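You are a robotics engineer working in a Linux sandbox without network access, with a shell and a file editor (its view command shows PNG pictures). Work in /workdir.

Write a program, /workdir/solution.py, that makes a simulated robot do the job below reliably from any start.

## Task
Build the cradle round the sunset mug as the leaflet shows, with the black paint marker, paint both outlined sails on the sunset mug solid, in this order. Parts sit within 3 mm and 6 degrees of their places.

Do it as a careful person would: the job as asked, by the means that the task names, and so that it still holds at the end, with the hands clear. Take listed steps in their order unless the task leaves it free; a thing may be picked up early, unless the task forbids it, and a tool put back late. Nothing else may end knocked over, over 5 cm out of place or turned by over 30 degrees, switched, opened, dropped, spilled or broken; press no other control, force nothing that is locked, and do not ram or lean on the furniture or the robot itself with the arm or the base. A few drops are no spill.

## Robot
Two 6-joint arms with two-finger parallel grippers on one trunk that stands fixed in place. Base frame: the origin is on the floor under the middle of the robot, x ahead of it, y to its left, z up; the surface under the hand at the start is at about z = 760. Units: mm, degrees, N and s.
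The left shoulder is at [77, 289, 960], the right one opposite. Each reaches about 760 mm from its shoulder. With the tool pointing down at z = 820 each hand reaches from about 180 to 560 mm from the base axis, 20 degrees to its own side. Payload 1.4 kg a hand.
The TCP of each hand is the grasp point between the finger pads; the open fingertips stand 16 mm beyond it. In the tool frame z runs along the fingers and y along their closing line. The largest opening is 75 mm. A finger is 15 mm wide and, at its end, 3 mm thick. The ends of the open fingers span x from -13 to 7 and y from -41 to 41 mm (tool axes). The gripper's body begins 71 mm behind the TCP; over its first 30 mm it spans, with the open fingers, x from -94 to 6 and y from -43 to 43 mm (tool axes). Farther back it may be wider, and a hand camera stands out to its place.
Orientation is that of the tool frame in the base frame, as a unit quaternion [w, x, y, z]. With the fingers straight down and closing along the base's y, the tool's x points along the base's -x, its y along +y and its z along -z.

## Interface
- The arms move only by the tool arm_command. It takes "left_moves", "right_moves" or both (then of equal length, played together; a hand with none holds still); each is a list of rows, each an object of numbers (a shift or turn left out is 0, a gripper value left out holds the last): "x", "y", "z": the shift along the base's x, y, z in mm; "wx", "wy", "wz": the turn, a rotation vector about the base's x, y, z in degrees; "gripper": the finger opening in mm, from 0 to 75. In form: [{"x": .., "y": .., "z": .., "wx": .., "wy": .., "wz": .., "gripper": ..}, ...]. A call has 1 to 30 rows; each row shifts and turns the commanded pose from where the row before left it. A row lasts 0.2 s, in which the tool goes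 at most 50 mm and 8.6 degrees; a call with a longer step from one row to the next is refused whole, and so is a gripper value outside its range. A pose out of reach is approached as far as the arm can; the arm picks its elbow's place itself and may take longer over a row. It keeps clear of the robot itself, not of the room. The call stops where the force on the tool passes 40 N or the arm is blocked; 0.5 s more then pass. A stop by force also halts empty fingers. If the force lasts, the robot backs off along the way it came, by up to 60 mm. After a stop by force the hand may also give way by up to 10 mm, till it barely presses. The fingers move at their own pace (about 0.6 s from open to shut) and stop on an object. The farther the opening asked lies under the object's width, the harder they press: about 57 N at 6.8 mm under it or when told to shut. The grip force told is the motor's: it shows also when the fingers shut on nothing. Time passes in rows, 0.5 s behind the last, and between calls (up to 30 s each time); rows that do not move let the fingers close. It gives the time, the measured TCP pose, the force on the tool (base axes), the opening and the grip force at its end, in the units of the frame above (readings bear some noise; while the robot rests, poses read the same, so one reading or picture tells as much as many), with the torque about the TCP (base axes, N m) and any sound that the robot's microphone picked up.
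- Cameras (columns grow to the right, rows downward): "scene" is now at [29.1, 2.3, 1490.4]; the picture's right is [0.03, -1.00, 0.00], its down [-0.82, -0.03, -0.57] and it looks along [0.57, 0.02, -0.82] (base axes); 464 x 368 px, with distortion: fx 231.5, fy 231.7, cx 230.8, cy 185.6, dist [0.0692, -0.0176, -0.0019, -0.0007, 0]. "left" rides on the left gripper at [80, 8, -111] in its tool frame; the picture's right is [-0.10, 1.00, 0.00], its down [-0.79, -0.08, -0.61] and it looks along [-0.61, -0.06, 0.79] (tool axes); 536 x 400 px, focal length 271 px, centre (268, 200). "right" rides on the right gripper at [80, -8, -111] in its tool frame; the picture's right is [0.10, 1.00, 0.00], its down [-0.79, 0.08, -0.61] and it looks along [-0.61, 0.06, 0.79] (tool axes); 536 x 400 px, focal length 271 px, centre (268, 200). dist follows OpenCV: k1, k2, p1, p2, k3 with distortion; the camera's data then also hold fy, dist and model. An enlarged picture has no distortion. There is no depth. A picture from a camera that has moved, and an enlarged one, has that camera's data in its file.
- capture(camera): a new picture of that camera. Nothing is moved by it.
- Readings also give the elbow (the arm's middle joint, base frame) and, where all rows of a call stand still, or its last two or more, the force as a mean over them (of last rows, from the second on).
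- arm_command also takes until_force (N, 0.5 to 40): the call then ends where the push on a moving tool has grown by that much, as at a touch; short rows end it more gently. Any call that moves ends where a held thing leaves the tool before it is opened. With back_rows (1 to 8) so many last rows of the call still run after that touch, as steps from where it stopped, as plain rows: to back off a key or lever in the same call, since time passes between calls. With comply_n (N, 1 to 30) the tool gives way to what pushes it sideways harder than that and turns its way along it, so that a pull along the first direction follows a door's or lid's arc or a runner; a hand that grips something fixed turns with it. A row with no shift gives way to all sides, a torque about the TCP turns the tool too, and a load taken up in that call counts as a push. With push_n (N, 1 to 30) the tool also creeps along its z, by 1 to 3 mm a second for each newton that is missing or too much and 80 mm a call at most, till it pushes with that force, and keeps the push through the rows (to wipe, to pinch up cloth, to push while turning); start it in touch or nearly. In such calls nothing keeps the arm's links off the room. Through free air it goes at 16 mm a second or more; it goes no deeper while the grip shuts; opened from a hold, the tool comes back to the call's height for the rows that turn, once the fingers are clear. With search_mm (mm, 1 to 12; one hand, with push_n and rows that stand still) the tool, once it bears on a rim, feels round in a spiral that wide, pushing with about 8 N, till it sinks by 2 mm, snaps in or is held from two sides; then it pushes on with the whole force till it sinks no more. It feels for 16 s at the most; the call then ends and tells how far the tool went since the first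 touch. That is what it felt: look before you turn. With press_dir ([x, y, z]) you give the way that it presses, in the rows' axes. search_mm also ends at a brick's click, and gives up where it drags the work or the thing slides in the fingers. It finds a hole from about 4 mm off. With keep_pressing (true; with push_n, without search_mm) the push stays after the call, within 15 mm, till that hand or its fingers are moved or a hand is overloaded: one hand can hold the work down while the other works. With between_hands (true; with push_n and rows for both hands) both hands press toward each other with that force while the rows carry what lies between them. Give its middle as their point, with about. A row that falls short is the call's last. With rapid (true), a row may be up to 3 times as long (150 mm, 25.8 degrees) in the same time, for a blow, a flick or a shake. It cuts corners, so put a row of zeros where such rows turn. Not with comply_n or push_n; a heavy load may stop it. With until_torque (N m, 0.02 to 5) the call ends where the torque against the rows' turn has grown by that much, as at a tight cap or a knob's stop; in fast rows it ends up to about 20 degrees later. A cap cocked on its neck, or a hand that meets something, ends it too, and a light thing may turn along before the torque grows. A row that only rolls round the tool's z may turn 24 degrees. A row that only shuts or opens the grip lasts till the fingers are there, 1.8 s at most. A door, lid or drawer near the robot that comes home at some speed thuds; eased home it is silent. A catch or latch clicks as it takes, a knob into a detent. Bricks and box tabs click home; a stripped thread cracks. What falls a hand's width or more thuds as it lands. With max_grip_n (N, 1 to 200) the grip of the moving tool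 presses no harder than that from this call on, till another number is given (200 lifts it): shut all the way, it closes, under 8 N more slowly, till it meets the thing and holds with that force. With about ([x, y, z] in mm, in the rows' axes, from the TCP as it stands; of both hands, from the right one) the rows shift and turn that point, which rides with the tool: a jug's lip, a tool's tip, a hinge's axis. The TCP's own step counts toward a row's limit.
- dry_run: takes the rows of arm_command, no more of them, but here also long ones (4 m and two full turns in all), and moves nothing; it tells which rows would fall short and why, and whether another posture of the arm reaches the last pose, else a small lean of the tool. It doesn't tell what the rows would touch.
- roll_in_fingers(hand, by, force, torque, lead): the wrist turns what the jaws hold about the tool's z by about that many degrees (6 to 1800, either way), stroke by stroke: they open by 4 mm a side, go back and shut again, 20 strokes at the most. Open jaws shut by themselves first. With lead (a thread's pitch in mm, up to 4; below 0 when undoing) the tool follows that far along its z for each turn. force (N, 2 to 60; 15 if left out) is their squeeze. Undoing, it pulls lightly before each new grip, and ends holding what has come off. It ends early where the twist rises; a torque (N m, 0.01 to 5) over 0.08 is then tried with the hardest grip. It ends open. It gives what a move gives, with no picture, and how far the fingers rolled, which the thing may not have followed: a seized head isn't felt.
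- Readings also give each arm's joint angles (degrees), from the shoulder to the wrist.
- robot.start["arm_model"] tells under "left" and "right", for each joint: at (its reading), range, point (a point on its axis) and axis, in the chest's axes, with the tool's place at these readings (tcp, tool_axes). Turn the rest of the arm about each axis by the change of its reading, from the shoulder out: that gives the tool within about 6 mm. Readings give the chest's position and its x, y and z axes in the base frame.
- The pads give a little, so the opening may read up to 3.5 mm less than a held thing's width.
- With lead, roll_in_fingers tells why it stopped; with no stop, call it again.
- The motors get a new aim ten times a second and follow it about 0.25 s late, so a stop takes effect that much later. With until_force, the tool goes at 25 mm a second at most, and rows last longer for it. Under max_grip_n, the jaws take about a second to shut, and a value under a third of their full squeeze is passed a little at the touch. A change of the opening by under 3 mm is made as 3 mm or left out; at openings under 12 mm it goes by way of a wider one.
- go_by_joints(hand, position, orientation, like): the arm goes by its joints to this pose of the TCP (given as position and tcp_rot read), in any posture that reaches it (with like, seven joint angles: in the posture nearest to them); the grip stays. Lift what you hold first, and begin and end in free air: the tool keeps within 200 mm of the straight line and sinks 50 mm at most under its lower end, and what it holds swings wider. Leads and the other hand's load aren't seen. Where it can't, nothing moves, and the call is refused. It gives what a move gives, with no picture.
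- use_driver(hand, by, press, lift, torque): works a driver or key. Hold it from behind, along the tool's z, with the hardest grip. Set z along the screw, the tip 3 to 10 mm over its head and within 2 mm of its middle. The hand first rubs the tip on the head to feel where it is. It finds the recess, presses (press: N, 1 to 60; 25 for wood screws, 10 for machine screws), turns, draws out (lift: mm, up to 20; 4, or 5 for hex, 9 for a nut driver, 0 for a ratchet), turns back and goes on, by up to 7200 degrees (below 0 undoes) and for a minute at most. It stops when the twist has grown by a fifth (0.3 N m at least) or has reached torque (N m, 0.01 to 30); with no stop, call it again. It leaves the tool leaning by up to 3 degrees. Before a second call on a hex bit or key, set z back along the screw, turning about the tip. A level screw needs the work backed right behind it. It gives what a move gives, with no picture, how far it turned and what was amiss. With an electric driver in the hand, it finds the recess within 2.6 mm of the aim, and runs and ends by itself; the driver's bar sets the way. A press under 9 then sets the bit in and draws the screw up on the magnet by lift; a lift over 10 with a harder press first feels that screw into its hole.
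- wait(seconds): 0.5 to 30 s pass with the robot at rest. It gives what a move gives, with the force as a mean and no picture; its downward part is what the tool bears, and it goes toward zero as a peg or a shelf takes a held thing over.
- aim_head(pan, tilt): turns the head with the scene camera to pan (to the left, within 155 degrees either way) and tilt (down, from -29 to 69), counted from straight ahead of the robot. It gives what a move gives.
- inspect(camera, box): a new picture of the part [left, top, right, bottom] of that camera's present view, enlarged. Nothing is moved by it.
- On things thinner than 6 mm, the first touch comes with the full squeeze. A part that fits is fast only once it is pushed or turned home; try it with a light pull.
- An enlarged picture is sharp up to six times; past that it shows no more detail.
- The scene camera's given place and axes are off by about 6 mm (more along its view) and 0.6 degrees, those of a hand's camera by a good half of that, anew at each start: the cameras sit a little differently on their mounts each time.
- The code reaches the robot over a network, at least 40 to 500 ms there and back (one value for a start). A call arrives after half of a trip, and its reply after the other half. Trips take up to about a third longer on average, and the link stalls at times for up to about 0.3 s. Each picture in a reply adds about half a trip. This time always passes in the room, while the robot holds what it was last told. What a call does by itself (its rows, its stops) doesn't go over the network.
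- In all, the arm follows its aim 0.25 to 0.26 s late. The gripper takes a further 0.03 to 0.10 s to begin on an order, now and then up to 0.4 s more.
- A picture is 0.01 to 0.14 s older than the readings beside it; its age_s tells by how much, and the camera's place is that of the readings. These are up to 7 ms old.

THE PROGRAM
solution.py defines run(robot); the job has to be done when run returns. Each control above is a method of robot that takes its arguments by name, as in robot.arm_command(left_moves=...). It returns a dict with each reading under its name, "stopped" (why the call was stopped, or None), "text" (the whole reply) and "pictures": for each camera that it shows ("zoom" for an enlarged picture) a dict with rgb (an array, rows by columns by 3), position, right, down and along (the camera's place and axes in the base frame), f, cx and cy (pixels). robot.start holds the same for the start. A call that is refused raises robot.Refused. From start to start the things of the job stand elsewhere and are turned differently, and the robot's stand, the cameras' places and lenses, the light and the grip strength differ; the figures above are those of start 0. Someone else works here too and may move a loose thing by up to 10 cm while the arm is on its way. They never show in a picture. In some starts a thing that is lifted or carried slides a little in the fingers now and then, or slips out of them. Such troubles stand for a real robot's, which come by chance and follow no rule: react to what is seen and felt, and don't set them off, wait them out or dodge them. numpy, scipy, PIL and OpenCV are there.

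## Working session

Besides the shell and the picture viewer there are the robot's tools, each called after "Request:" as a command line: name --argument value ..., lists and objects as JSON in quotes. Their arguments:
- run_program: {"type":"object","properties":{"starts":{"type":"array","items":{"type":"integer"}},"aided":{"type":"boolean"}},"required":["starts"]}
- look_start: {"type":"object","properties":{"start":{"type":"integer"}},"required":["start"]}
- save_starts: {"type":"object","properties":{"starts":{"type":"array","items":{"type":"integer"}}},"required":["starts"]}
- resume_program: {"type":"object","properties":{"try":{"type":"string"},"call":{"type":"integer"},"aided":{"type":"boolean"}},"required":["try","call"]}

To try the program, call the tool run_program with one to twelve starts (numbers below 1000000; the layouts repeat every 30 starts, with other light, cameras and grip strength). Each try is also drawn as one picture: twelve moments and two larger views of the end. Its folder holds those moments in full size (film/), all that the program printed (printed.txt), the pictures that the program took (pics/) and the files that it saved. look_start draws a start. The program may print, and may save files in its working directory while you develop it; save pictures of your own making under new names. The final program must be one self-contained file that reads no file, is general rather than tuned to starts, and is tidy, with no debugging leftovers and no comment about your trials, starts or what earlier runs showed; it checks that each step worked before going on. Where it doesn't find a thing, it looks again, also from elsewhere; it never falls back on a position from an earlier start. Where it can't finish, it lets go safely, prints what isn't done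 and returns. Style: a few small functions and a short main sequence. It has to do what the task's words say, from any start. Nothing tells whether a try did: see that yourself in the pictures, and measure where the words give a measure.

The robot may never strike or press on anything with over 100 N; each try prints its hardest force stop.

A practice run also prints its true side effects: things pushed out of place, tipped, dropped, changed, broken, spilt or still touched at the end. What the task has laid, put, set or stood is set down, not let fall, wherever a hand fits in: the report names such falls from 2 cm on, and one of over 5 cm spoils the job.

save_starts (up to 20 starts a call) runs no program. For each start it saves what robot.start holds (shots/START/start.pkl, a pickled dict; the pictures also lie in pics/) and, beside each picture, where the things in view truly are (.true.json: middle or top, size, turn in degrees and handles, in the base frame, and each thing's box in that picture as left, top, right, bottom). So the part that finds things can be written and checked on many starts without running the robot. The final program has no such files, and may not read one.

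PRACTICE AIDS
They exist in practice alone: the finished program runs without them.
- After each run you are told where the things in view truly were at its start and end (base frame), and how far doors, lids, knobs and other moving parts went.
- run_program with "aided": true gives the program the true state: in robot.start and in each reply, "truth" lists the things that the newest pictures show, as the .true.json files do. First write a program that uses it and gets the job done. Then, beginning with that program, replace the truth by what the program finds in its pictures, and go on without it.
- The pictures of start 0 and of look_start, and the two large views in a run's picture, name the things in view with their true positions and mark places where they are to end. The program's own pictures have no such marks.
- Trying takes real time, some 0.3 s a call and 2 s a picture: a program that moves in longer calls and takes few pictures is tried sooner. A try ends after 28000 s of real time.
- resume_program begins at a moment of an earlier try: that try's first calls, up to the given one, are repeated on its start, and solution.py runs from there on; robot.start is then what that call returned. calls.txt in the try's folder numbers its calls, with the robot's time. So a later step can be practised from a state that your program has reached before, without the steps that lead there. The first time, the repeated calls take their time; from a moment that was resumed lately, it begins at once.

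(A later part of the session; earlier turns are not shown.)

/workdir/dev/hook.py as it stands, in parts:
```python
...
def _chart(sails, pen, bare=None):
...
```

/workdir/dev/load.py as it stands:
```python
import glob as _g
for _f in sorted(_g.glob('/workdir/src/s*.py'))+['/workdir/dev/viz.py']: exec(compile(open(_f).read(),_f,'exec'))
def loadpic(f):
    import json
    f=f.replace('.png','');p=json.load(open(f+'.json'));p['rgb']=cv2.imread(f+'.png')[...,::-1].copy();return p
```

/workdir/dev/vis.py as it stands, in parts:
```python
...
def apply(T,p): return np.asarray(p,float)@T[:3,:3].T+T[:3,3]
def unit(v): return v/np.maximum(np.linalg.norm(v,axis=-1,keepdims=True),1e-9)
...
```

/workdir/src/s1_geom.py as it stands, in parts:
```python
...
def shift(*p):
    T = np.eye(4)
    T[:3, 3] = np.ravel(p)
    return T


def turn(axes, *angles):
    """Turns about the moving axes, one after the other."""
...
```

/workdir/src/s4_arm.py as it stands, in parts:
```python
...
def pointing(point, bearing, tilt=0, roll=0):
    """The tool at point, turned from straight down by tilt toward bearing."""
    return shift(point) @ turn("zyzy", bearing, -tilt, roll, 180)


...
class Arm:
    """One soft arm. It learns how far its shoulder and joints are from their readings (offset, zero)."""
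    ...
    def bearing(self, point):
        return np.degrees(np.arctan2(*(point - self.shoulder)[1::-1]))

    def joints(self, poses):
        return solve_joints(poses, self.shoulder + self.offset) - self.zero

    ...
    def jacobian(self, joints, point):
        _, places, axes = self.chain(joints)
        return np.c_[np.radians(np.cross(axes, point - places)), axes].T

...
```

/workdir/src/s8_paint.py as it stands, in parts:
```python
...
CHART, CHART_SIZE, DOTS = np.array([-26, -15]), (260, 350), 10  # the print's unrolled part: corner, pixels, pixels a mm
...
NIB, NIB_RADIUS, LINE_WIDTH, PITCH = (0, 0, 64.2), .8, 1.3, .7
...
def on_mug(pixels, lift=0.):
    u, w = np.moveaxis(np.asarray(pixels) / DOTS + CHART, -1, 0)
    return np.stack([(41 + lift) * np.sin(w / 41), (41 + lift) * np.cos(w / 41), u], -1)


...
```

Request:
run_program --starts '[1,3,9,19]'

```text
start 1: the program ran to its end; ended at 3602 s after 2504 calls; force stops 0; side effects: none; picture: runs/035_start1/film.png
truly, at the start (base frame, mm): vee block middle [471.0, 106.0, 792.0], turned -91.0 degrees; vee block middle [523.0, 106.0, 792.0], turned -91.0 degrees; stop peg middle [496.0, 28.0, 802.0], turned -91.0 degrees; stop peg middle [496.0, -16.0, 802.0], turned -91.0 degrees; stop peg middle [496.0, -60.0, 802.0], turned -91.0 degrees; hand rest middle [429.0, 163.0, 793.0], turned 14.0 degrees; cork pad middle [574.0, 219.0, 773.0], turned -15.0 degrees; sunset mug middle [640.0, -165.0, 792.0], turned -83.0 degrees; black paint marker middle [527.0, -244.0, 766.0], turned 139.0 degrees; hair dryer middle [603.0, 405.0, 789.0], turned -152.0 degrees; cradle base middle [625.0, -355.0, 771.0], turned -90.0 degrees; small ware board middle [497.0, 88.0,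 770.0], turned -91.0 degrees; hair dryer switch middle [648.0, 396.0, 805.0], slid to -0.0 (shut 0.0, open 16.0)
truly, at the end (base frame, mm): vee block middle [392.0, -257.0, 795.0], turned 178.0 degrees; vee block middle [390.0, -318.0, 795.0], turned 178.0 degrees; stop peg middle [389.0, -345.0, 805.0], turned -136.0 degrees; stop peg middle [392.0, -232.0, 805.0], turned 72.0 degrees; hand rest middle [461.0, -303.0, 806.0], turned -3.0 degrees; cork pad middle [461.0, -303.0, 842.0], turned -3.0 degrees; sunset mug middle [370.0, -287.0, 844.0], turned -2.0 degrees; black paint marker middle [329.0, -500.0, 783.0], turned 150.0 degrees; nib of the black marker middle [361.0, -445.0, 790.0], slid to -0.0 (shut 0.0, open 3.0); cap of the black marker middle [528.0, -563.0, 766.0], turned -69.0 degrees; cradle base middle [398.0, -288.0, 771.0], turned -2.0 degrees; test tile middle [530.0, -690.0, 763.0], turned -82.0 degrees; red paint marker middle [660.0, -645.0, 766.0], turned 14.0 degrees; cap of the grey marker middle [720.0, -507.0, 770.0], turned -50.0 degrees; sponge middle [510.0, -850.0, 776.0]; cap of the peach marker middle [743.0, -533.0, 770.0], turned -50.0 degrees
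truly, parts that move: hair dryer switch slides from 0 (shut) to 16 (open) mm: -0 at the start, -0 to -0 on the way, -0 at the end; wheel head turns from 0 (shut) to 360 (open) degrees: -0 at the start, -41 to 4.3 on the way, -26.5 at the end; nib of the black marker slides from 0 (shut) to 3 (open) mm: -0 at the start, -0 to -0 on the way, -0 at the end
Trying again: the fingers missed the cork pad
Trying again: the fingers missed the cork pad
Trying again: the fingers missed the cork pad
Trying again: the fingers missed the cork pad
Trying again: the fingers missed the cork pad
Trying again: the fingers missed the cork pad
Trying again: the fingers missed the cork pad
ABORT time
clock 3601.7 calls 2504

start 3: the program ran to its end; ended at 3348 s after 2406 calls; force stops 0; side effects: none; picture: runs/035_start3/film.png
truly, at the start (base frame, mm): vee block middle [419.0, 188.0, 792.0], turned -90.0 degrees; vee block middle [471.0, 188.0, 792.0], turned -90.0 degrees; stop peg middle [445.0, 110.0, 802.0], turned -90.0 degrees; stop peg middle [445.0, 66.0, 802.0], turned -90.0 degrees; stop peg middle [445.0, 22.0, 802.0], turned -90.0 degrees; hand rest middle [518.0, 319.0, 796.0], turned 158.0 degrees; cork pad middle [385.0, 376.0, 771.0], turned 96.0 degrees; sunset mug middle [590.0, -65.0, 792.0], turned -83.0 degrees; black paint marker middle [420.0, -164.0, 766.0], turned 157.0 degrees; small ware board middle [445.0, 170.0, 770.0], turned -90.0 degrees; wheel head middle [615.0, 250.0, 816.0], turned to 0.2 degrees (shut 0.0, open 360.0); banding wheel middle [615.0, 250.0, 780.0], turned -90.0 degrees; cradle base middle [575.0, -255.0, 771.0], turned -90.0 degrees; hair dryer switch middle [598.0, 496.0, 805.0], slid to -0.0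 (shut 0.0, open 16.0); hair dryer middle [553.0, 505.0, 789.0], turned -152.0 degrees
truly, at the end (base frame, mm): vee block middle [397.0, -272.0, 795.0], turned 177.0 degrees; vee block middle [393.0, -332.0, 795.0], turned -3.0 degrees; stop peg middle [391.0, -360.0, 805.0], turned -32.0 degrees; stop peg middle [398.0, -247.0, 805.0], turned 48.0 degrees; stop peg middle [337.0, -331.0, 805.0], turned 166.0 degrees; hand rest middle [464.0, -319.0, 806.0], turned -4.0 degrees; cork pad middle [464.0, -319.0, 842.0], turned -4.0 degrees; sunset mug middle [374.0, -301.0, 844.0], turned -3.0 degrees; black paint marker middle [321.0, -516.0, 766.0], turned 148.0 degrees; test tile middle [480.0, -590.0, 763.0], turned -82.0 degrees; hair dryer middle [553.0, 505.0, 789.0], turned -152.0 degrees; sponge middle [460.0, -750.0, 776.0]; cradle base middle [402.0, -304.0, 771.0], turned -3.0 degrees; cap of the black marker middle [515.0, -469.0, 766.0], turned -52.0 degrees; hair dryer switch middle [598.0, 496.0, 805.0], slid to -0.0 (shut 0.0, open 16.0)
truly, parts that move: wheel head turns from 0 (shut) to 360 (open) degrees: 0.2 at the start, 0.2 to 0.6 on the way, 0.2 at the end; hair dryer switch slides from 0 (shut) to 16 (open) mm: -0 at the start, -0 to -0 on the way, -0 at the end; nib of the black marker slides from 0 (shut) to 3 (open) mm: -0 at the start, -0 to -0 on the way, -0 at the end
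The cradle is built and both sails are painted solid.
clock 3346.4 calls 2406

start 9: the program ran to its end; ended at 1385 s after 653 calls; force stops 0; side effects: none; picture: runs/035_start9/film.png
truly, at the start (base frame, mm): vee block middle [426.0, 159.0, 792.0], turned -89.0 degrees; vee block middle [478.0, 160.0, 792.0], turned -89.0 degrees; stop peg middle [454.0, 82.0, 802.0], turned -89.0 degrees; stop peg middle [454.0, 38.0, 802.0], turned -89.0 degrees; stop peg middle [455.0, -6.0, 802.0], turned -89.0 degrees; hand rest middle [374.0, 249.0, 793.0], turned 29.0 degrees; cork pad middle [449.0, 295.0, 781.0], turned -89.0 degrees; sunset mug middle [590.0, -115.0, 792.0], turned -83.0 degrees; black paint marker middle [434.0, -165.0, 766.0], turned 164.0 degrees; hair dryer middle [553.0, 455.0, 789.0], turned -152.0 degrees; cradle base middle [575.0, -305.0, 771.0], turned -90.0 degrees; small ware board middle [452.0, 142.0, 770.0], turned -89.0 degrees; hair dryer switch middle [598.0, 446.0, 805.0], slid to -0.0 (shut 0.0, open 16.0)
truly, at the end (base frame, mm): vee block middle [398.0, -280.0, 795.0], turned 177.0 degrees; vee block middle [395.0, -340.0, 795.0], turned -3.0 degrees; stop peg middle [392.0, -368.0, 805.0], turned 11.0 degrees; stop peg middle [398.0, -255.0, 805.0], turned 56.0 degrees; hand rest middle [466.0, -328.0, 806.0], turned -3.0 degrees; cork pad middle [480.0, 295.0, 781.0], turned -91.0 degrees; sunset mug middle [375.0, -309.0, 844.0], turned -3.0 degrees; black paint marker middle [334.0, -525.0, 766.0], turned -30.0 degrees; small ware board middle [476.0, 141.0, 770.0], turned -91.0 degrees; wheel head middle [615.0, 200.0, 816.0], turned to -0.0 degrees (shut 0.0, open 360.0); banding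 wheel middle [615.0, 200.0, 780.0], turned -90.0 degrees; brush water jar middle [755.0, 65.0, 808.0], turned -90.0 degrees; mixing cup middle [810.0, -50.0, 781.0], turned -90.0 degrees; test tile middle [480.0, -640.0, 763.0], turned -82.0 degrees; hair dryer switch middle [598.0, 446.0, 805.0], slid to -0.0 (shut 0.0, open 16.0); cradle base middle [403.0, -312.0, 771.0], turned -3.0 degrees
truly, parts that move: hair dryer switch slides from 0 (shut) to 16 (open) mm: -0 at the start, -0 to -0 on the way, -0 at the end; wheel head turns from 0 (shut) to 360 (open) degrees: -0 at the start, -0 to -0 on the way, -0 at the end; nib of the black marker slides from 0 (shut) to 3 (open) mm: -0 at the start, -0 to -0 on the way, -0 at the end
Trying again: the fingers missed the cork pad
Trying again: the fingers missed the cork pad
Trying again: the cork pad is not seen where it should be
Trying again: the cork pad is not seen where it should be
Trying again: the fingers missed the cork pad
Trying again: the fingers missed the cork pad
Trying again: the fingers missed the cork pad
Trying again: the fingers missed the cork pad
Trying again: the fingers missed the cork pad
Trying again: the cork pad is not seen where it should be
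ABORT setbacks ('the fingers missed the cork pad',)
clock 1385.3 calls 653

start 19: the program ran to its end; ended at 3601 s after 2447 calls; force stops 0; side effects: none; picture: runs/035_start19/film.png
truly, at the start (base frame, mm): vee block middle [415.0, 131.0, 792.0], turned -94.0 degrees; vee block middle [466.0, 128.0, 792.0], turned -94.0 degrees; stop peg middle [436.0, 52.0, 802.0], turned -94.0 degrees; stop peg middle [433.0, 8.0, 802.0], turned -94.0 degrees; stop peg middle [430.0, -36.0, 802.0], turned -94.0 degrees; hand rest middle [424.0, 227.0, 803.0], turned 82.0 degrees; cork pad middle [381.0, 279.0, 776.0], turned 96.0 degrees; sunset mug middle [590.0, -115.0, 792.0], turned -83.0 degrees; black paint marker middle [445.0, -153.0, 766.0], turned 155.0 degrees; hair dryer middle [553.0, 455.0, 789.0], turned -152.0 degrees; small ware board middle [439.0, 111.0, 770.0], turned -94.0 degrees; cradle base middle [575.0, -305.0, 771.0], turned -90.0 degrees; hair dryer switch middle [598.0, 446.0, 805.0], slid to -0.0 (shut 0.0, open 16.0); cap of the black marker middle [532.0, -460.0, 766.0], turned -53.0 degrees
truly, at the end (base frame, mm): vee block middle [384.0, -252.0, 795.0], turned -177.0 degrees; vee block middle [387.0, -312.0, 795.0], turned 3.0 degrees; stop peg middle [388.0, -339.0, 805.0], turned -121.0 degrees; stop peg middle [383.0, -226.0, 805.0], turned 57.0 degrees; stop peg middle [330.0, -316.0, 805.0], turned -80.0 degrees; hand rest middle [457.0, -292.0, 806.0], turned 3.0 degrees; cork pad middle [458.0, -293.0, 842.0], turned 3.0 degrees; sunset mug middle [365.0, -283.0, 844.0], turned 3.0 degrees; black paint marker middle [345.0, -234.0, 919.0], turned 53.0 degrees; nib of the black marker middle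 [392.0, -267.0, 890.0], slid to -0.0 (shut 0.0, open 3.0); cradle base middle [393.0, -283.0, 771.0], turned 3.0 degrees; cap of the black marker middle [532.0, -460.0, 766.0], turned -53.0 degrees; small ware board middle [440.0, 112.0, 770.0], turned -93.0 degrees; hair dryer middle [553.0, 455.0, 789.0], turned -152.0 degrees; cap of the grey marker middle [670.0, -457.0, 770.0], turned -50.0 degrees; grey paint marker middle [711.0, -422.0, 770.0], turned -50.0 degrees
truly, parts that move: hair dryer switch slides from 0 (shut) to 16 (open) mm: -0 at the start, -0 to -0 on the way, -0 at the end; wheel head turns from 0 (shut) to 360 (open) degrees: -0 at the start, -0 to -0 on the way, -0 at the end; nib of the black marker slides from 0 (shut) to 3 (open) mm: -0 at the start, -0 to -0 on the way, -0 at the end
ABORT time
clock 3600.8 calls 2447
```

```bash
cd /workdir/dev; cat l v; for s in 1 3 19; do echo == $s; grep -E "outline|bare|SETBACK" ../runs/035_start$s/log.txt | cut -c1-70 | awk '{printf "%s | ", $0}' | sed 's/SETBACK the//g; s/bare//g; s/slip//g'; echo; done; for s in 1 3 19; do ls ../runs/035_start$s | grep chart.jpg | cut -c2-5 | tr '\n' ' '; echo; done
```

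```text
#!/bin/bash
# compact log: l run [pattern]
grep -E "${2:-PICK|SETBACK|SEATED|sits|STOPPED|SOUND|Error|File}" /workdir/runs/$1*/log.txt | sed 's/\.\([] ]\)/\1/g' | cut -c1-${3:-150}
#!/usr/bin/env python3
# v cols scale run:n,n,n run:n ...   (nearest picture at or before n)
import sys,glob,subprocess
fs=[]
for a in sys.argv[3:]:
    r,ns=a.split(':');r=r.split('/');L=sorted(glob.glob(f'/workdir/runs/{int(r[0]):03d}_*'+(f'start{r[1]}' if r[1:] else '')+'/v*.jpg'))
    for n in ns.split(','):
        k=int(''.join(c for c in n if c.isdigit()));tag=''.join(c for c in n if not c.isdigit())
        fs.append([f for f in L if int(f.split('/')[-1][1:5])<=k and tag in f.split('/')[-1]][-1])
subprocess.run(['python3','/workdir/dev/mont.py',*sys.argv[1:3],*fs])
== 1
512 1105s  fingers missed the cork pad | 534 1162s  fingers missed the cork pad | 555 1227s  fingers missed the cork pad | 575 1274s  fingers missed the cork pad | 597 1331s  fingers missed the cork pad | 619 1399s  fingers missed the cork pad | 641 1464s  fingers missed the cork pad | 752 1698s outline [2 -3] | 798 1747s  [0.894, 0.999]  [-6 -7] | 1038 1956s  [0.294, 0.999]  [-6 -1] | 1186 2087s  [0.291, 0.363]  [-8 -4] | 1300 2193s  [0.098, 0.361]  [-16 -5] | 1342 2239s  [0.094, 0.151]  [-15 -5] | 1420 2318s  [0.071, 0.154]  [-15 -5] | 1468 2370s  [0.061, 0.134]  [-12 -3] | 1502 2409s  [0.053, 0.147]  [-14 -5] | 1530 2444s  [0.059, 0.126]  [-11 -3] | 1566 2484s  [0.056, 0.119]  [-11 -3] | 1598 2521s  [0.062, 0.096]  [-8 -2] | 1632 2560s  [0.057, 0.108]  [-12 -4] | 1670 2601s  [0.028, 0.107]  [-9 -3] | 1702 2638s  [0.028, 0.078]  [-9 -3] | 1774 2708s  [0.04, 0.042]  [-12 -3] | 1810 2748s  [0.037, 0.046]  [-14 -4] | 1858 2797s  [0.04, 0.043]  [-12 -3] | 1898 2842s  [0.025, 0.048]  [-15 -5] | 1928 2878s  [0.024,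 0.0]  [-14 -5] | 1968 2923s  [0.024, 0.0]  [-12 -4] | 2000 2960s  [0.03, 0.0]  [-12 -4] | 2058 3018s  [0.01, 0.0]  [-8 -4] | 2084 3051s  [0.024, 0.004]  [-12 -4] | 2147 3175s  [0.012, 0.013]  [-14 -6] | 2191 3222s  [0.035, 0.002]  [-16 -7] | 2221 3258s  [0.007, 0.01]  [-14 -7] | 2259 3300s  [0.034, 0.006]  [-16 -6] | 2285 3334s  [0.011, 0.0]  [-11 -4] | 2315 3372s  [0.017, 0.0]  [-11 -4] | 2353 3416s  [0.012, 0.004]  [-10 -4] | 2391 3457s  [0.005, 0.004]  [-13 -6] | 2407 3474s  nib would land outside the patch | 2411 3479s  [0.008, 0.003]  [-11 -4] | 2441 3515s  [0.006, 0.0]  [-9 -3] | 2469 3549s  [0.009, 0.005]  [-12 -5] | 2499 3584s  [0.007, 0.0]  [-9 -3] | 
== 3
649 1376s outline [2 -2] | 727 1453s  [0.854, 0.999]  [-6 -7] | 989 1702s  [0.057, 0.999]  [-13 -9] | 1113 1819s  [0.063, 0.571]  [-8 -9] | 1163 1872s  [0.063, 0.444]  [-10 -10] | 1207 1922s  [0.054, 0.468]  [-13 -10] | 1261 1982s  [0.065, 0.419]  [-8 -10] | 1317 2044s  [0.06, 0.267]  [-9 -9] | 1347 2081s  [0.063, 0.236]  [-10 -9] | 1401 2139s  [0.07, 0.136]  [-9 -9] | 1487 2227s  [0.034, 0.129]  [-10 -9] | 1529 2277s  [0.021, 0.079]  [-10 -9] | 1563 2319s  [0.023, 0.075]  [-13 -10] | 1601 2364s  [0.041, 0.069]  [-9 -9] | 1675 2441s  [0.017, 0.073]  [-9 -10] | 1721 2492s  [0.015, 0.071]  [-12 -10] | 1747 2526s  [0.015, 0.049]  [-9 -9] | 1777 2564s  [0.014, 0.035]  [-9 -10] | 1811 2607s  [0.018, 0.043]  [-9 -10] | 1837 2641s  [0.016, 0.039]  [-9 -9] | 1879 2690s  [0.02, 0.041]  [-10 -9] | 1927 2743s  [0.021, 0.038]  [-11 -10] | 1983 2802s  [0.013, 0.031]  [-10 -10] | 2015 2841s  [0.011, 0.023]  [-12 -11] | 2093 2967s  [0.02, 0.0]  [-12 -10] | 2137 3016s  [0.015, 0.007]  [-11 -10] | 2171 3057s  [0.008, 0.009]  [-10 -10] | 2199 3092s  [0.012, 0.008]  [-12 -10] | 2223 3116s  nib would land outside the patch | 2227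 3121s  [0.01, 0.01]  [-12 -10] | 2259 3159s  [0.009, 0.0]  [-9 -10] | 2283 3190s  [0.008, 0.0]  [-9 -10] | 2301 3208s  nib would land outside the patch | 2305 3214s  [0.015, 0.0]  [-11 -10] | 2329 3244s  [0.011, 0.003]  [-12 -10] | 2365 3287s  [0.008, 0.0]  [-12 -10] | 2387 3317s  [0.008, 0.003]  [-8 -10] | 
== 19
512 1145s outline [3 -2] | 556 1200s  [0.997, 0.999]  [5 6] | 842 1512s  [0.163, 0.999]  [3 6] | 986 1671s  [0.158, 0.485]  [-8 -2] | 1026 1722s  [0.156, 0.423]  [-6 -3] | 1072 1779s  [0.161, 0.428]  [-6 -4] | 1106 1825s  [0.164, 0.41]  [-6 -3] | 1146 1875s  [0.17, 0.412]  [-7 -4] | 1220 1964s  [0.165, 0.035]  [-4 0] | 1246 2003s  [0.172, 0.036]  [-4 0] | 1298 2067s  [0.167, 0.054]  [-6 -1] | 1350 2132s  [0.135, 0.047]  [-4 0] | 1400 2195s  [0.141, 0.046]  [-4 0] | 1466 2275s  [0.06, 0.054]  [-7 -1] | 1556 2378s  [0.039, 0.054]  [-11 -2] | 1596 2429s  [0.032, 0.05]  [-5 0] | 1640 2483s  [0.04, 0.061]  [-5 0] | 1682 2535s  [0.033, 0.057]  [-5 0] | 1722 2587s  [0.041, 0.058]  [-10 -1] | 1768 2644s  [0.031, 0.067]  [-4 -1] | 1792 2677s  [0.038, 0.061]  [-14 -4] | 1826 2723s  [0.032, 0.059]  [-5 0] | 1862 2770s  [0.039, 0.036]  [-6 0] | 1902 2820s  [0.036, 0.038]  [-5 0] | 1980 2963s  [0.032, 0.04]  [-5 -1] | 2022 3018s  [0.038, 0.039]  [-5 0] | 2054 3063s  [0.037, 0.037]  [-4 0] | 2084 3106s  [0.036, 0.03]  [-4 0] | 2120 3153s  [0.038, 0.037]  [-4 0] | 2154 3199s  [0.041, 0.033]  [-6 0] | 2190 3247s  [0.034, 0.036]  [-4 0] | 2224 3292s  [0.034, 0.034]  [-4 -1] | 2252 3331s  [0.031, 0.042]  [-5 0] | 2270 3352s  nib would land outside the patch | 2274 3359s  [0.04, 0.033]  [-5 0] | 2304 3400s  [0.027, 0.036]  [-4 0] | 2340 3449s  [0.025, 0.042]  [-5 -1] | 2370 3492s  [0.029, 0.033]  [-4 1] | 2404 3539s  [0.027, 0.04]  [-5 -1] | 2420 3559s  nib would land outside the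 patch | 2424 3565s  [0.031, 0.037]  [-5 0] | 
0752 0798 1038 1186 1300 1342 1420 1468 1502 1530 1566 1598 1632 1670 1702 1774 1810 1858 1898 1928 1968 2000 2058 2084 2147 2191 2221 2259 2285 2315 2353 2391 2411 2441 2469 2499 
0649 0727 0989 1113 1163 1207 1261 1317 1347 1401 1487 1529 1563 1601 1675 1721 1747 1777 1811 1837 1879 1927 1983 2015 2093 2137 2171 2199 2227 2259 2283 2305 2329 2365 2387 
0512 0556 0842 0986 1026 1072 1106 1146 1220 1246 1298 1350 1400 1466 1556 1596 1640 1682 1722 1768 1792 1826 1862 1902 1980 2022 2054 2084 2120 2154 2190 2224 2252 2274 2304 2340 2370 2404 2424 
```

```bash
cd /workdir/dev; ./v 4 .55 35/1:752chart,1186chart,1566chart,2499chart 35/3:649chart,1113chart,1529chart,2387chart 35/19:556chart,986chart,1466chart,2424chart
```

```text
(no output)
```

View /workdir/pics/m.png

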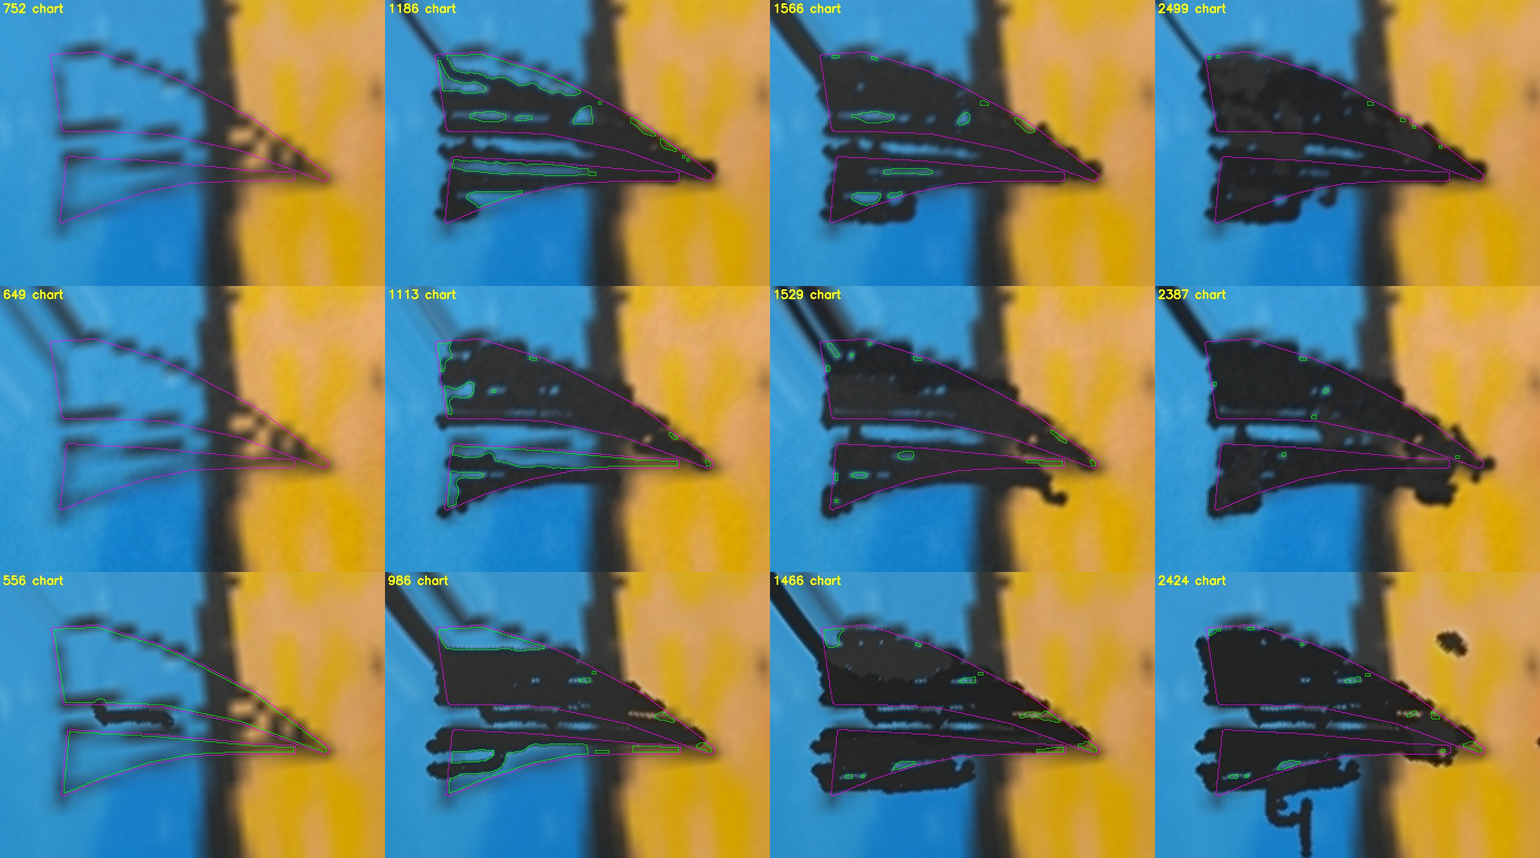

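```bash
cd /workdir/dev; ./v 3 .75 35/1:752pen 35/3:649pen 35/19:556pen; for s in 1 3 19; do ./l 035_start$s/ "PICK marker" 160 2>/dev/null || true; grep "PICK marker" ../runs/035_start$s/log.txt | cut -c1-130; done; cat > t45.py <<'E'
from load import *
import pickle
for r in ['034_start7','035_start1','035_start3','035_start19']:
    rec=pickle.load(open(f'../runs/{r}/rec.pkl','rb'))
    if r[:3]=='034': rec=[x for x in rec[0] if x['call']<1072]
    d=[x for x in rec if x['down']]
    print(r,len(rec),'axis',np.round(inv(d[9]['seen'])[:3,:3]@d[9]['marker'][:3,2],2),'q',d[9]['q'],'nibcam',apply(inv(d[9]['cam'])@d[9]['marker'],NIB),'shares',np.percentile([x['shares'] for x in rec],[0,5,50],axis=0).round(2).T.tolist(),'depth',np.percentile([x['depth'] for x in d],[0,5,25,50,75,95,100]).round(1))
    if 'held' in d[0]: print('   held nib',[apply(x['held'],NIB).round(1) for x in d[::len(d)//4]], d[0]['held'][:3,2])
E
python3 t45.py
```

```text
20 57s PICK marker right cost 5.83 w 12 gc 0.71 final False [539.9 -259. 766.5] tilt 29.56 at [-10. 0. 2.] q [4. 46. 90. 25. 21. -
731 1651s PICK marker right cost 0.92 w 12 gc 0.71 final True [329.2 -520.9 766.4] tilt 28.85 at [-10. 0. 3.] q [-18. 39. 115. 34.
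2126 3116s PICK marker right cost 0.77 w 12 gc 0.71 final True [346.1 -519.9 768.1] tilt 25.97 at [-10. 0. 3.] q [-53. 45. 103. 45
22 66s PICK marker right cost 4.79 w 12 gc 0.71 final False [422.2 -155. 766.6] tilt 1.98 at [-11. 0. 8.] q [26. 49. 83. 52. -1. -
631 1338s PICK marker right cost 0.91 w 12 gc 0.71 final True [327.3 -519.7 766.8] tilt 29.05 at [-10. 0. 3.] q [-21. 40. 113. 33.
2074 2923s PICK marker right cost 0.91 w 12 gc 0.71 final True [329.4 -512. 766.8] tilt 29.18 at [-10. 0. 3.] q [-20. 40. 113. 35.
22 68s PICK marker right cost 4.78 w 12 gc 0.71 final False [445.7 -146.5 766.8] tilt 2.76 at [-11. 0. 8.] q [25. 52. 75. 53. 3. -
492 1098s PICK marker right cost 2.49 w 12 gc 0.71 final True [330.7 -475.1 766.7] tilt 24.01 at [-10. 0. 3.] q [-17. 37. 116. 33.
1961 2912s PICK marker right cost 0.86 w 12 gc 0.71 final True [334.5 -501.3 767.1] tilt 28.14 at [-10. 0. 3.] q [-56. 44. 103. 42
034_start7 164 axis [-0.66 -0.52 -0.53] q [   3.99  -20.81  148.07   18.     24.33 -106.94] nibcam [  5.64 -58.12 142.79] shares [[0.88, 0.89, 0.91], [0.69, 0.71, 0.74]] depth [-0.7 -0.5 -0.3 -0.2  0.   0.3  0.4]
035_start1 822 axis [-0.66 -0.51 -0.55] q [   2.67  -24.98  150.5    16.67   19.62 -106.2 ] nibcam [  4.53 -64.4  139.25] shares [[0.83, 0.86, 0.89], [0.65, 0.68, 0.7]] depth [-0.7 -0.4 -0.1  0.2  0.5  0.9  1.4]
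   held nib [array([47.5, -0. , 39.7]), array([48. , -0. , 38.6]), array([48.1, -0.1, 38.5]), array([47.9, -0.1, 38.6])] [0.85 0.   0.53]
035_start3 821 axis [-0.68 -0.5  -0.54] q [  -2.83  -22.01  150.31   16.21   21.6  -102.93] nibcam [  5.1  -65.4  137.15] shares [[0.81, 0.85, 0.88], [0.63, 0.68, 0.71]] depth [-0.7 -0.4 -0.   0.2  0.4  0.7  1.3]
   held nib [array([46.8, -0.3, 39.1]), array([47.2, -0.2, 38.4]), array([47.4, -0.2, 38.2]), array([47.5, -0.2, 38.1])] [ 0.84 -0.    0.54]
035_start19 904 axis [-0.62 -0.45 -0.64] q [  -0.26  -29.14  152.16   19.33   26.8  -107.45] nibcam [  3.43 -63.62 136.43] shares [[0.84, 0.86, 0.89], [0.68, 0.69, 0.72]] depth [-1.8 -1.6 -1.4 -1.2 -0.8  0.5  1.2]
   held nib [array([51.6,  0.1, 36.2]), array([51.6,  0.1, 36.1]), array([51.9,  0.1, 35.5]), array([51.9,  0.2, 35.4]), array([47.7,  0.1, 39.7])] [ 0.91 -0.    0.41]
```

View /workdir/pics/m.png

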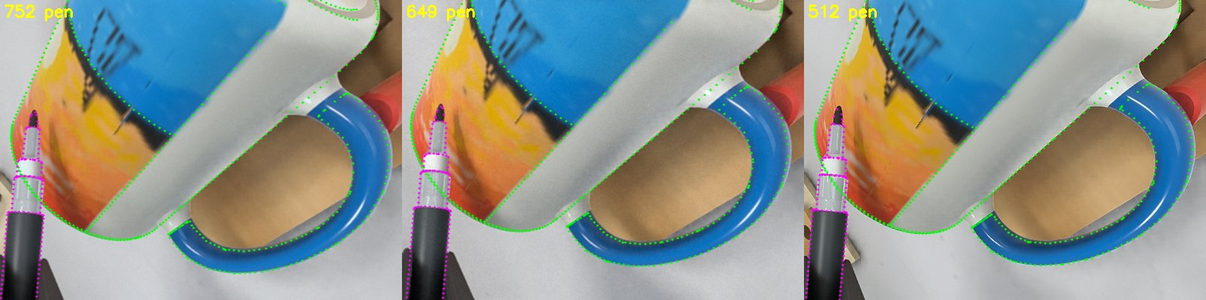

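```bash
cd /workdir/dev; cat > t43.py <<'E'
from load import *
import pickle,glob
ims=[]
for a in sys.argv[2:]:
    r,c0,c1=a.split(':'); r='%03d_start%s'%(int(r.split('/')[0]),r.split('/')[1]); c0,c1=int(c0),int(c1)
    rec=pickle.load(open(f'../runs/{r}/rec.pkl','rb'))
    im=cv2.imread(f'../runs/{r}/v{c1:04d}_chart.jpg'); last=None
    for r in rec:
        if not c0<r['call']<c1: continue
        n=r['nib']; p=(np.array([n[2],41*np.arctan2(n[0],n[1])])-CHART)*20
        p=tuple(p.astype(int).tolist())
        if r['down']:
            cv2.circle(im,p,2 if last else 5,(255,255,255),-1)
            if last: cv2.line(im,last,p,(255,255,255),1)
            last=p
        else: last=None; cv2.circle(im,p,2,(0,0,255),-1)
    ims.append(im)
n=int(sys.argv[1]); ims+=[0*ims[0]]*(-len(ims)%n)
cv2.imwrite('../pics/m.png',np.vstack([np.hstack(ims[k:k+n]) for k in range(0,len(ims),n)]))
E
python3 t43.py 2 35/1:0:1186 35/3:0:1113 35/19:0:986 35/19:1980:2424
```

```text
Traceback (most recent call last):
  File "/workdir/dev/t43.py", line 4, in <module>
    for a in sys.argv[2:]:
             ^^^
NameError: name 'sys' is not defined. Did you forget to import 'sys'?
```

View /workdir/pics/m.png

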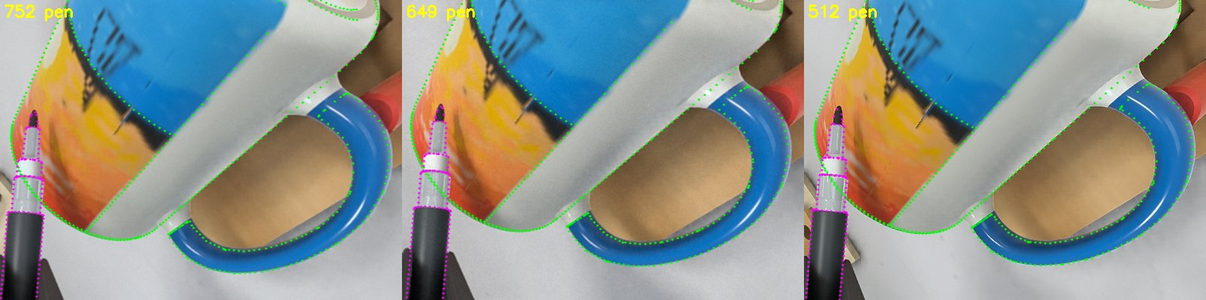

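```bash
cd /workdir/dev; sed -i 's/import pickle,glob/import pickle,glob,sys/' t43.py; python3 t43.py 2 35/1:0:1186 35/3:0:1113 35/19:0:986 35/19:1980:2424 && echo ok
```

```text
ok
```

View /workdir/pics/m.png

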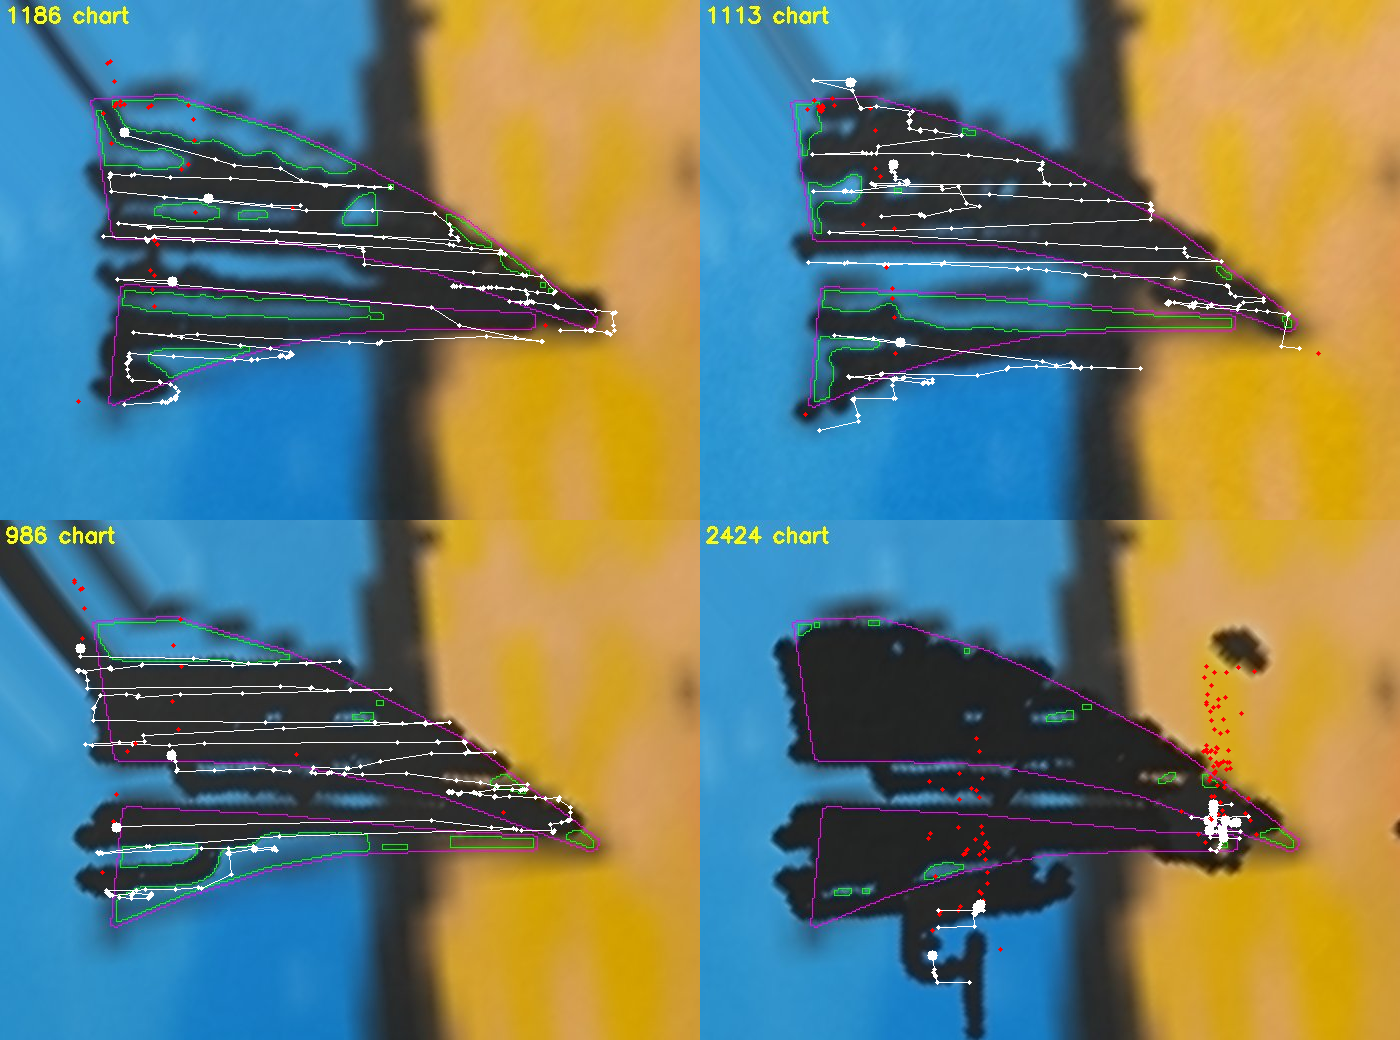

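```bash
cd /workdir/dev; cat > t46.py <<'E'
from load import *
import pickle,sys
for a in sys.argv[1:]:
    r,c0,c1=a.split(':'); r='%03d_start%s'%(int(r.split('/')[0]),r.split('/')[1]); c0,c1=int(c0),int(c1)
    rec=pickle.load(open(f'../runs/{r}/rec.pkl','rb')); print(a); q0=None
    for r in rec:
        if not c0<=r['call']<=c1: continue
        n=r['nib']
        if q0 is None: q0=r['q']
        print(r['call'],'D' if r['down'] else '-','%.1f %.1f'%(n[2],41*np.arctan2(n[0],n[1])),'d%.1f'%(r['depth'] if r['down'] else r['drop']),'|',' '.join('%.1f'%x for x in r['q']-q0), *(['|',' '.join('%.1f'%x for x in r['command']-r['q'])] if 'command' in r else []))
E
python3 t46.py 35/1:803:850 35/3:995:1022; sed -n 806,808p ../runs/035_start1/calls.txt | cut -c1-200
```

```text
35/1:803:850
804 - -20.5 -11.9 d2.4 | 0.0 0.0 0.0 0.0 0.0 0.0
806 - -20.3 -10.9 d4.1 | 0.1 -0.0 -1.0 0.2 -0.2 -0.0
808 - -20.8 -9.3 d5.1 | -0.1 -0.1 -1.6 0.5 0.0 -0.1
810 - -20.4 -7.8 d1.2 | 0.0 -0.1 -1.9 5.2 0.0 0.1
812 D -19.8 -8.4 d1.1 | 0.0 -0.1 -2.0 6.5 -0.0 0.0
814 D -19.8 -8.3 d1.1 | 0.0 -0.1 -2.0 6.5 -0.0 0.0
816 D -19.9 -8.3 d1.0 | -0.0 -0.1 -1.9 6.4 -0.0 -0.0
818 D -15.2 -7.0 d0.7 | 1.3 -0.1 -2.2 7.1 -0.4 0.1
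820 D -14.3 -6.7 d0.8 | 1.5 -0.3 -2.0 7.0 -0.5 -0.1
822 D -12.0 -6.6 d0.2 | 1.9 -0.2 -2.1 7.1 -0.4 -0.2
824 D -10.9 -6.0 d0.1 | 2.3 -0.2 -2.3 7.5 -0.7 -0.1
826 D -9.7 -5.7 d0.2 | 2.5 -0.2 -2.3 7.4 -0.8 -0.2
828 D -9.8 -5.7 d0.2 | 2.5 -0.2 -2.2 7.4 -0.6 -0.1
830 D -8.1 -5.7 d-0.0 | 2.8 -0.2 -2.3 7.5 -0.6 -0.2
832 D -7.3 -5.6 d-0.2 | 2.9 -0.3 -2.2 7.4 -0.5 -0.1
834 D -6.5 -5.6 d-0.2 | 3.0 -0.3 -2.3 7.5 -0.6 -0.1
836 D -14.5 -6.1 d0.3 | 1.2 -0.3 -2.3 7.5 -0.5 -0.1
838 D -17.5 -6.1 d0.4 | 0.8 -0.3 -2.3 7.6 -0.5 -0.1
840 D -19.3 -6.3 d0.5 | 0.4 -0.3 -2.2 7.6 -0.4 -0.2
842 D -19.4 -6.2 d0.4 | 0.2 -0.3 -2.3 7.6 -0.2 -0.3
844 D -20.5 -6.3 d0.8 | -0.1 -0.3 -2.1 7.4 -0.1 -0.2
846 D -20.5 -6.3 d0.6 | -0.1 -0.2 -2.3 7.7 -0.0 -0.4
848 D -20.4 -6.3 d0.5 | -0.1 -0.2 -2.3 7.7 -0.0 -0.4
850 D -20.5 -6.1 d0.8 | -0.0 -0.3 -2.4 7.7 -0.1 -0.2
35/3:995:1022
995 - -16.7 -1.6 d2.9 | 0.0 0.0 0.0 0.0 0.0 0.0
997 - -16.4 -0.6 d3.6 | 0.0 -0.0 -0.7 0.8 -0.0 0.0
999 - -16.4 -0.1 d3.8 | -0.1 -0.0 -0.9 1.0 0.2 0.0
1001 - -16.3 0.9 d3.9 | -0.0 -0.1 -1.4 1.9 0.2 0.1
1003 - -16.2 2.7 d0.8 | -0.0 -0.2 -1.6 5.8 0.2 0.1
1005 D -16.0 2.1 d0.7 | -0.0 -0.2 -1.7 6.6 0.1 0.2
1007 D -17.3 1.9 d1.0 | -0.3 -0.3 -1.5 6.4 0.2 -0.0
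1009 D -19.3 1.8 d0.9 | -0.6 -0.2 -1.6 6.7 0.1 -0.2
1011 D -8.9 3.1 d0.3 | 1.5 -0.2 -1.9 7.3 0.0 -0.4
1013 D -8.2 3.3 d0.2 | 1.6 -0.2 -1.8 7.1 -0.0 -0.3
1015 D -8.2 3.3 d0.2 | 1.6 -0.2 -1.8 7.1 -0.0 -0.3
1017 D -7.4 3.1 d0.4 | 1.6 -0.2 -1.8 7.1 0.0 -0.5
1019 D -7.4 3.1 d0.5 | 1.6 -0.2 -1.8 7.1 0.0 -0.5
1021 D -7.3 3.2 d0.2 | 1.6 -0.3 -1.7 7.0 0.1 -0.5
806 1756.8 s inspect
807 1758.8 s arm_command
808 1758.9 s inspect
```

```bash
cd /workdir/dev; python3 - <<'E'
from load import *
import pickle
for r in ['035_start1','035_start3','035_start19']:
    rec=pickle.load(open(f'../runs/{r}/rec.pkl','rb'))
    print(r,[(b['call'],round(float(b['drop']),1)) for a,b in zip(rec,rec[1:]) if b['call']-a['call']>2 and not a['down'] and b['drop']<1.2], np.percentile([b['drop'] for a,b in zip(rec,rec[1:]) if b['call']-a['call']>2 and not a['down']],[5,50,95]))
print([ (x['call']) for x in rec if x['call']>1980 and x['nib'][2]<-8 and x['nib'][0]>4])
E
python3 t46.py 35/19:2254:2271
```

```text
035_start1 [(1810, 1.1), (1928, 0.9), (2147, 0.3), (2151, 0.7), (2191, 0.2), (2195, 0.8), (2221, 1.0), (2225, 1.0), (2259, 0.4), (2289, 1.1), (2319, 1.0), (2391, 1.1)] [0.74 1.86 2.51]
035_start3 [] [1.67 2.11 2.59]
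035_start19 [(1980, -0.0), (1984, 0.1), (2022, 1.1), (2026, 0.8), (2054, 0.7), (2058, 1.2), (2084, 0.3), (2088, 0.9), (2120, 0.9), (2252, 1.2), (2278, 1.0), (2304, 1.0), (2344, 1.1), (2370, 0.8), (2404, 0.7), (2408, 0.6), (2424, 1.0)] [0.69 1.94 2.66]
[2270, 2271, 2320, 2322, 2324, 2326, 2328, 2330, 2332, 2334, 2337, 2354, 2356, 2358, 2360, 2362, 2364, 2367, 2384, 2386, 2388, 2390, 2392, 2394, 2396, 2398, 2401]
35/19:2254:2271
2256 - -13.0 -2.3 d1.3 | 0.0 0.0 0.0 0.0 0.0 0.0
2258 - -13.0 -1.0 d2.2 | -0.1 0.3 -1.0 0.8 0.1 -0.1
2260 - -13.1 0.4 d3.3 | -0.0 0.4 -1.6 0.8 -0.2 0.1
2262 - -12.6 1.5 d3.8 | -0.2 0.3 -2.2 1.6 -0.0 -0.1
2264 - -12.7 1.5 d3.8 | -0.1 0.3 -2.2 1.6 -0.0 -0.1
2266 - -12.7 1.7 d3.8 | -0.2 0.3 -2.2 1.6 0.0 -0.2
2268 - -12.8 1.7 d3.8 | -0.2 0.3 -2.2 1.6 0.0 -0.2
2270 - -13.0 4.3 d4.0 | -0.1 0.2 -2.8 2.9 -0.1 0.1
2271 - -13.1 4.5 d4.0 | -0.1 0.2 -2.8 2.9 -0.1 0.1
```

```bash
cd /workdir/dev; ls ../runs/035_start{1,3,19}/snap*[0-9].pkl | sed 's/.*start//; s/snap//; s/.pkl//' | tr '\n' ' '; grep -n "def snap" -A8 viz.py load.py | head -12; cat > t47.py <<'E'
from load import *
import pickle
for r,c in (('035_start1',2499),('035_start19',1900)):
    rec=pickle.load(open(f'../runs/{r}/rec.pkl','rb')); x=[x for x in rec if x['call']<=c][-1]
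    arm=Arm.__new__(Arm); arm.shoulder=np.array([60,-300,960]); arm.offset=np.zeros(3); arm.zero=np.zeros(6)
    nib=apply(x['held'],NIB)
    for lean,roll,sw in [(46,103,0),(44,103,-4),(44,103,-7),(44,103,-10),(44,110,-7),(42,95,4),(42,95,7),(42,95,10)]:
        p=apply(x['seen'],on_mug((120,100))); n=unit(apply(x['seen'],on_mug((120,100),1))-p)
        T=pointing(p,arm.bearing(p),lean,roll)@turn('y',sw-np.degrees(np.arctan2(nib[0]+44,nib[2]+166.3)))@shift(-nib)
        q=arm.joints(T); m=arm.jacobian(q,p)[:3]; g=m-np.outer(m[:,3],n@m)/(n@m[:,3]); out=unit((p-arm.shoulder)*(1,1,0))
        cam=apply(T,(80,-8,-111))
        print(r[4:],lean,roll,sw,'q',q.round(),'radial',(out@g).round(1),'side',(np.cross(Z,out)@g).round(1)[[0,4,5]],'el marker %.0f cam %.0f'%(np.degrees(np.arcsin(-n@(T@x['held'])[:3,2])),np.degrees(np.arcsin(n@unit(cam-p)))))
print(n,x['seen'][:3,2])
E
python3 t47.py
```

```text
1/0003 1/0040 1/0060 1/0083 1/0104 1/0126 1/0152 1/0188 1/0213 1/0243 1/0278 1/0324 1/0361 1/0392 1/0432 1/0458 1/0491 1/0513 1/0535 1/0556 1/0576 1/0598 1/0620 1/0642 1/0672 1/0715 1/0722 1/2117 19/0003 19/0041 19/0063 19/0084 19/0107 19/0143 19/0170 19/0204 19/0234 19/0274 19/0311 19/0351 19/0377 19/0412 19/0436 19/0476 19/0483 19/1952 3/0003 3/0040 3/0063 3/0085 3/0106 3/0135 3/0170 3/0198 3/0234 3/0270 3/0299 3/0347 3/0376 3/0415 3/0447 3/0487 3/0513 3/0550 3/0576 3/0615 3/0622 3/2065 3/2399 viz.py:18:def snap(f):
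viz.py-19-    import io,zlib
viz.py-20-    d=dict(globals());d.update({f'step{k}':s for k,s in enumerate(LEAFLET)});d['robot']=None
viz.py-21-    class U(pickle.Unpickler):
viz.py-22-        def persistent_load(s,k): return d[k]
viz.py-23-    return U(io.BytesIO(zlib.decompress(open(f,'rb').read()))).load()
viz.py-24-def picat(run,n):
viz.py-25-    import glob
viz.py-26-    return loadpic(glob.glob(f'/workdir/runs/{run}/pics/{n+1:03d}_*.png')[0])
start1 46 103 0 q [  -3.  -29.  154.   15.   24. -104.] radial [0.  3.9 2.3 0.  0.  0. ] side [ 5.9  3.9 -0.4] el marker 23 cam 39
start1 44 103 -4 q [  -8.  -26.  150.   21.   30. -109.] radial [ 0.   4.5  2.9  0.  -0.4  0.1] side [ 5.9  3.9 -0.5] el marker 27 cam 39
start1 44 103 -7 q [ -11.  -24.  148.   24.   35. -113.] radial [ 0.   4.7  3.1  0.  -0.7  0.2] side [ 5.9  3.9 -0.6] el marker 29 cam 38
start1 44 103 -10 q [ -14.  -22.  146.   28.   39. -118.] radial [ 0.   5.1  3.4 -0.  -1.   0.3] side [ 5.9  4.  -0.6] el marker 30 cam 37
start1 44 110 -7 q [ -11.  -23.  146.   28.   33. -121.] radial [ 0.   5.   3.3  0.  -0.7  0.2] side [ 5.9  3.9 -0.7] el marker 26 cam 43
start1 42 95 4 q [  2. -27. 151.  14.  17. -91.] radial [0.  4.3 2.7 0.  0.4 0. ] side [ 5.9  4.  -0. ] el marker 28 cam 39
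start1 42 95 7 q [  6. -26. 151.  13.  12. -89.] radial [0.  4.2 2.6 0.  0.6 0. ] side [5.9 4.  0. ] el marker 27 cam 40
start1 42 95 10 q [  9. -25. 151.  12.   6. -86.] radial [0.  4.2 2.6 0.  0.9 0. ] side [5.9 4.  0.1] el marker 25 cam 41
start19 46 103 0 q [   1.  -29.  155.   15.   25. -104.] radial [ 0.   3.8  2.3 -0.   0.   0.1] side [ 5.8  3.9 -0.4] el marker 19 cam 39
start19 44 103 -4 q [  -4.  -26.  150.   22.   31. -109.] radial [ 0.   4.4  2.9  0.  -0.3  0.1] side [ 5.8  3.9 -0.5] el marker 23 cam 39
start19 44 103 -7 q [  -7.  -24.  149.   25.   36. -114.] radial [ 0.   4.7  3.1  0.  -0.6  0.2] side [ 5.8  3.9 -0.6] el marker 25 cam 38
start19 44 103 -10 q [ -10.  -22.  146.   28.   40. -118.] radial [ 0.   5.   3.4  0.  -1.   0.3] side [ 5.8  3.9 -0.7] el marker 26 cam 37
start19 44 110 -7 q [  -7.  -23.  147.   29.   34. -121.] radial [ 0.   4.9  3.4  0.  -0.6  0.2] side [ 5.8  3.8 -0.8] el marker 22 cam 43
start19 42 95 4 q [  6. -27. 152.  14.  18. -91.] radial [0.  4.2 2.7 0.  0.4 0. ] side [ 5.8  3.9 -0. ] el marker 24 cam 39
start19 42 95 7 q [ 10. -27. 152.  13.  13. -89.] radial [0.  4.2 2.6 0.  0.6 0. ] side [5.8 3.9 0. ] el marker 23 cam 40
start19 42 95 10 q [ 13. -26. 152.  12.   8. -86.] radial [0.  4.1 2.6 0.  0.9 0. ] side [5.8 4.  0.1] el marker 21 cam 41
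[ 0.12 -0.    0.99] [-0.05  1.    0.01]
```

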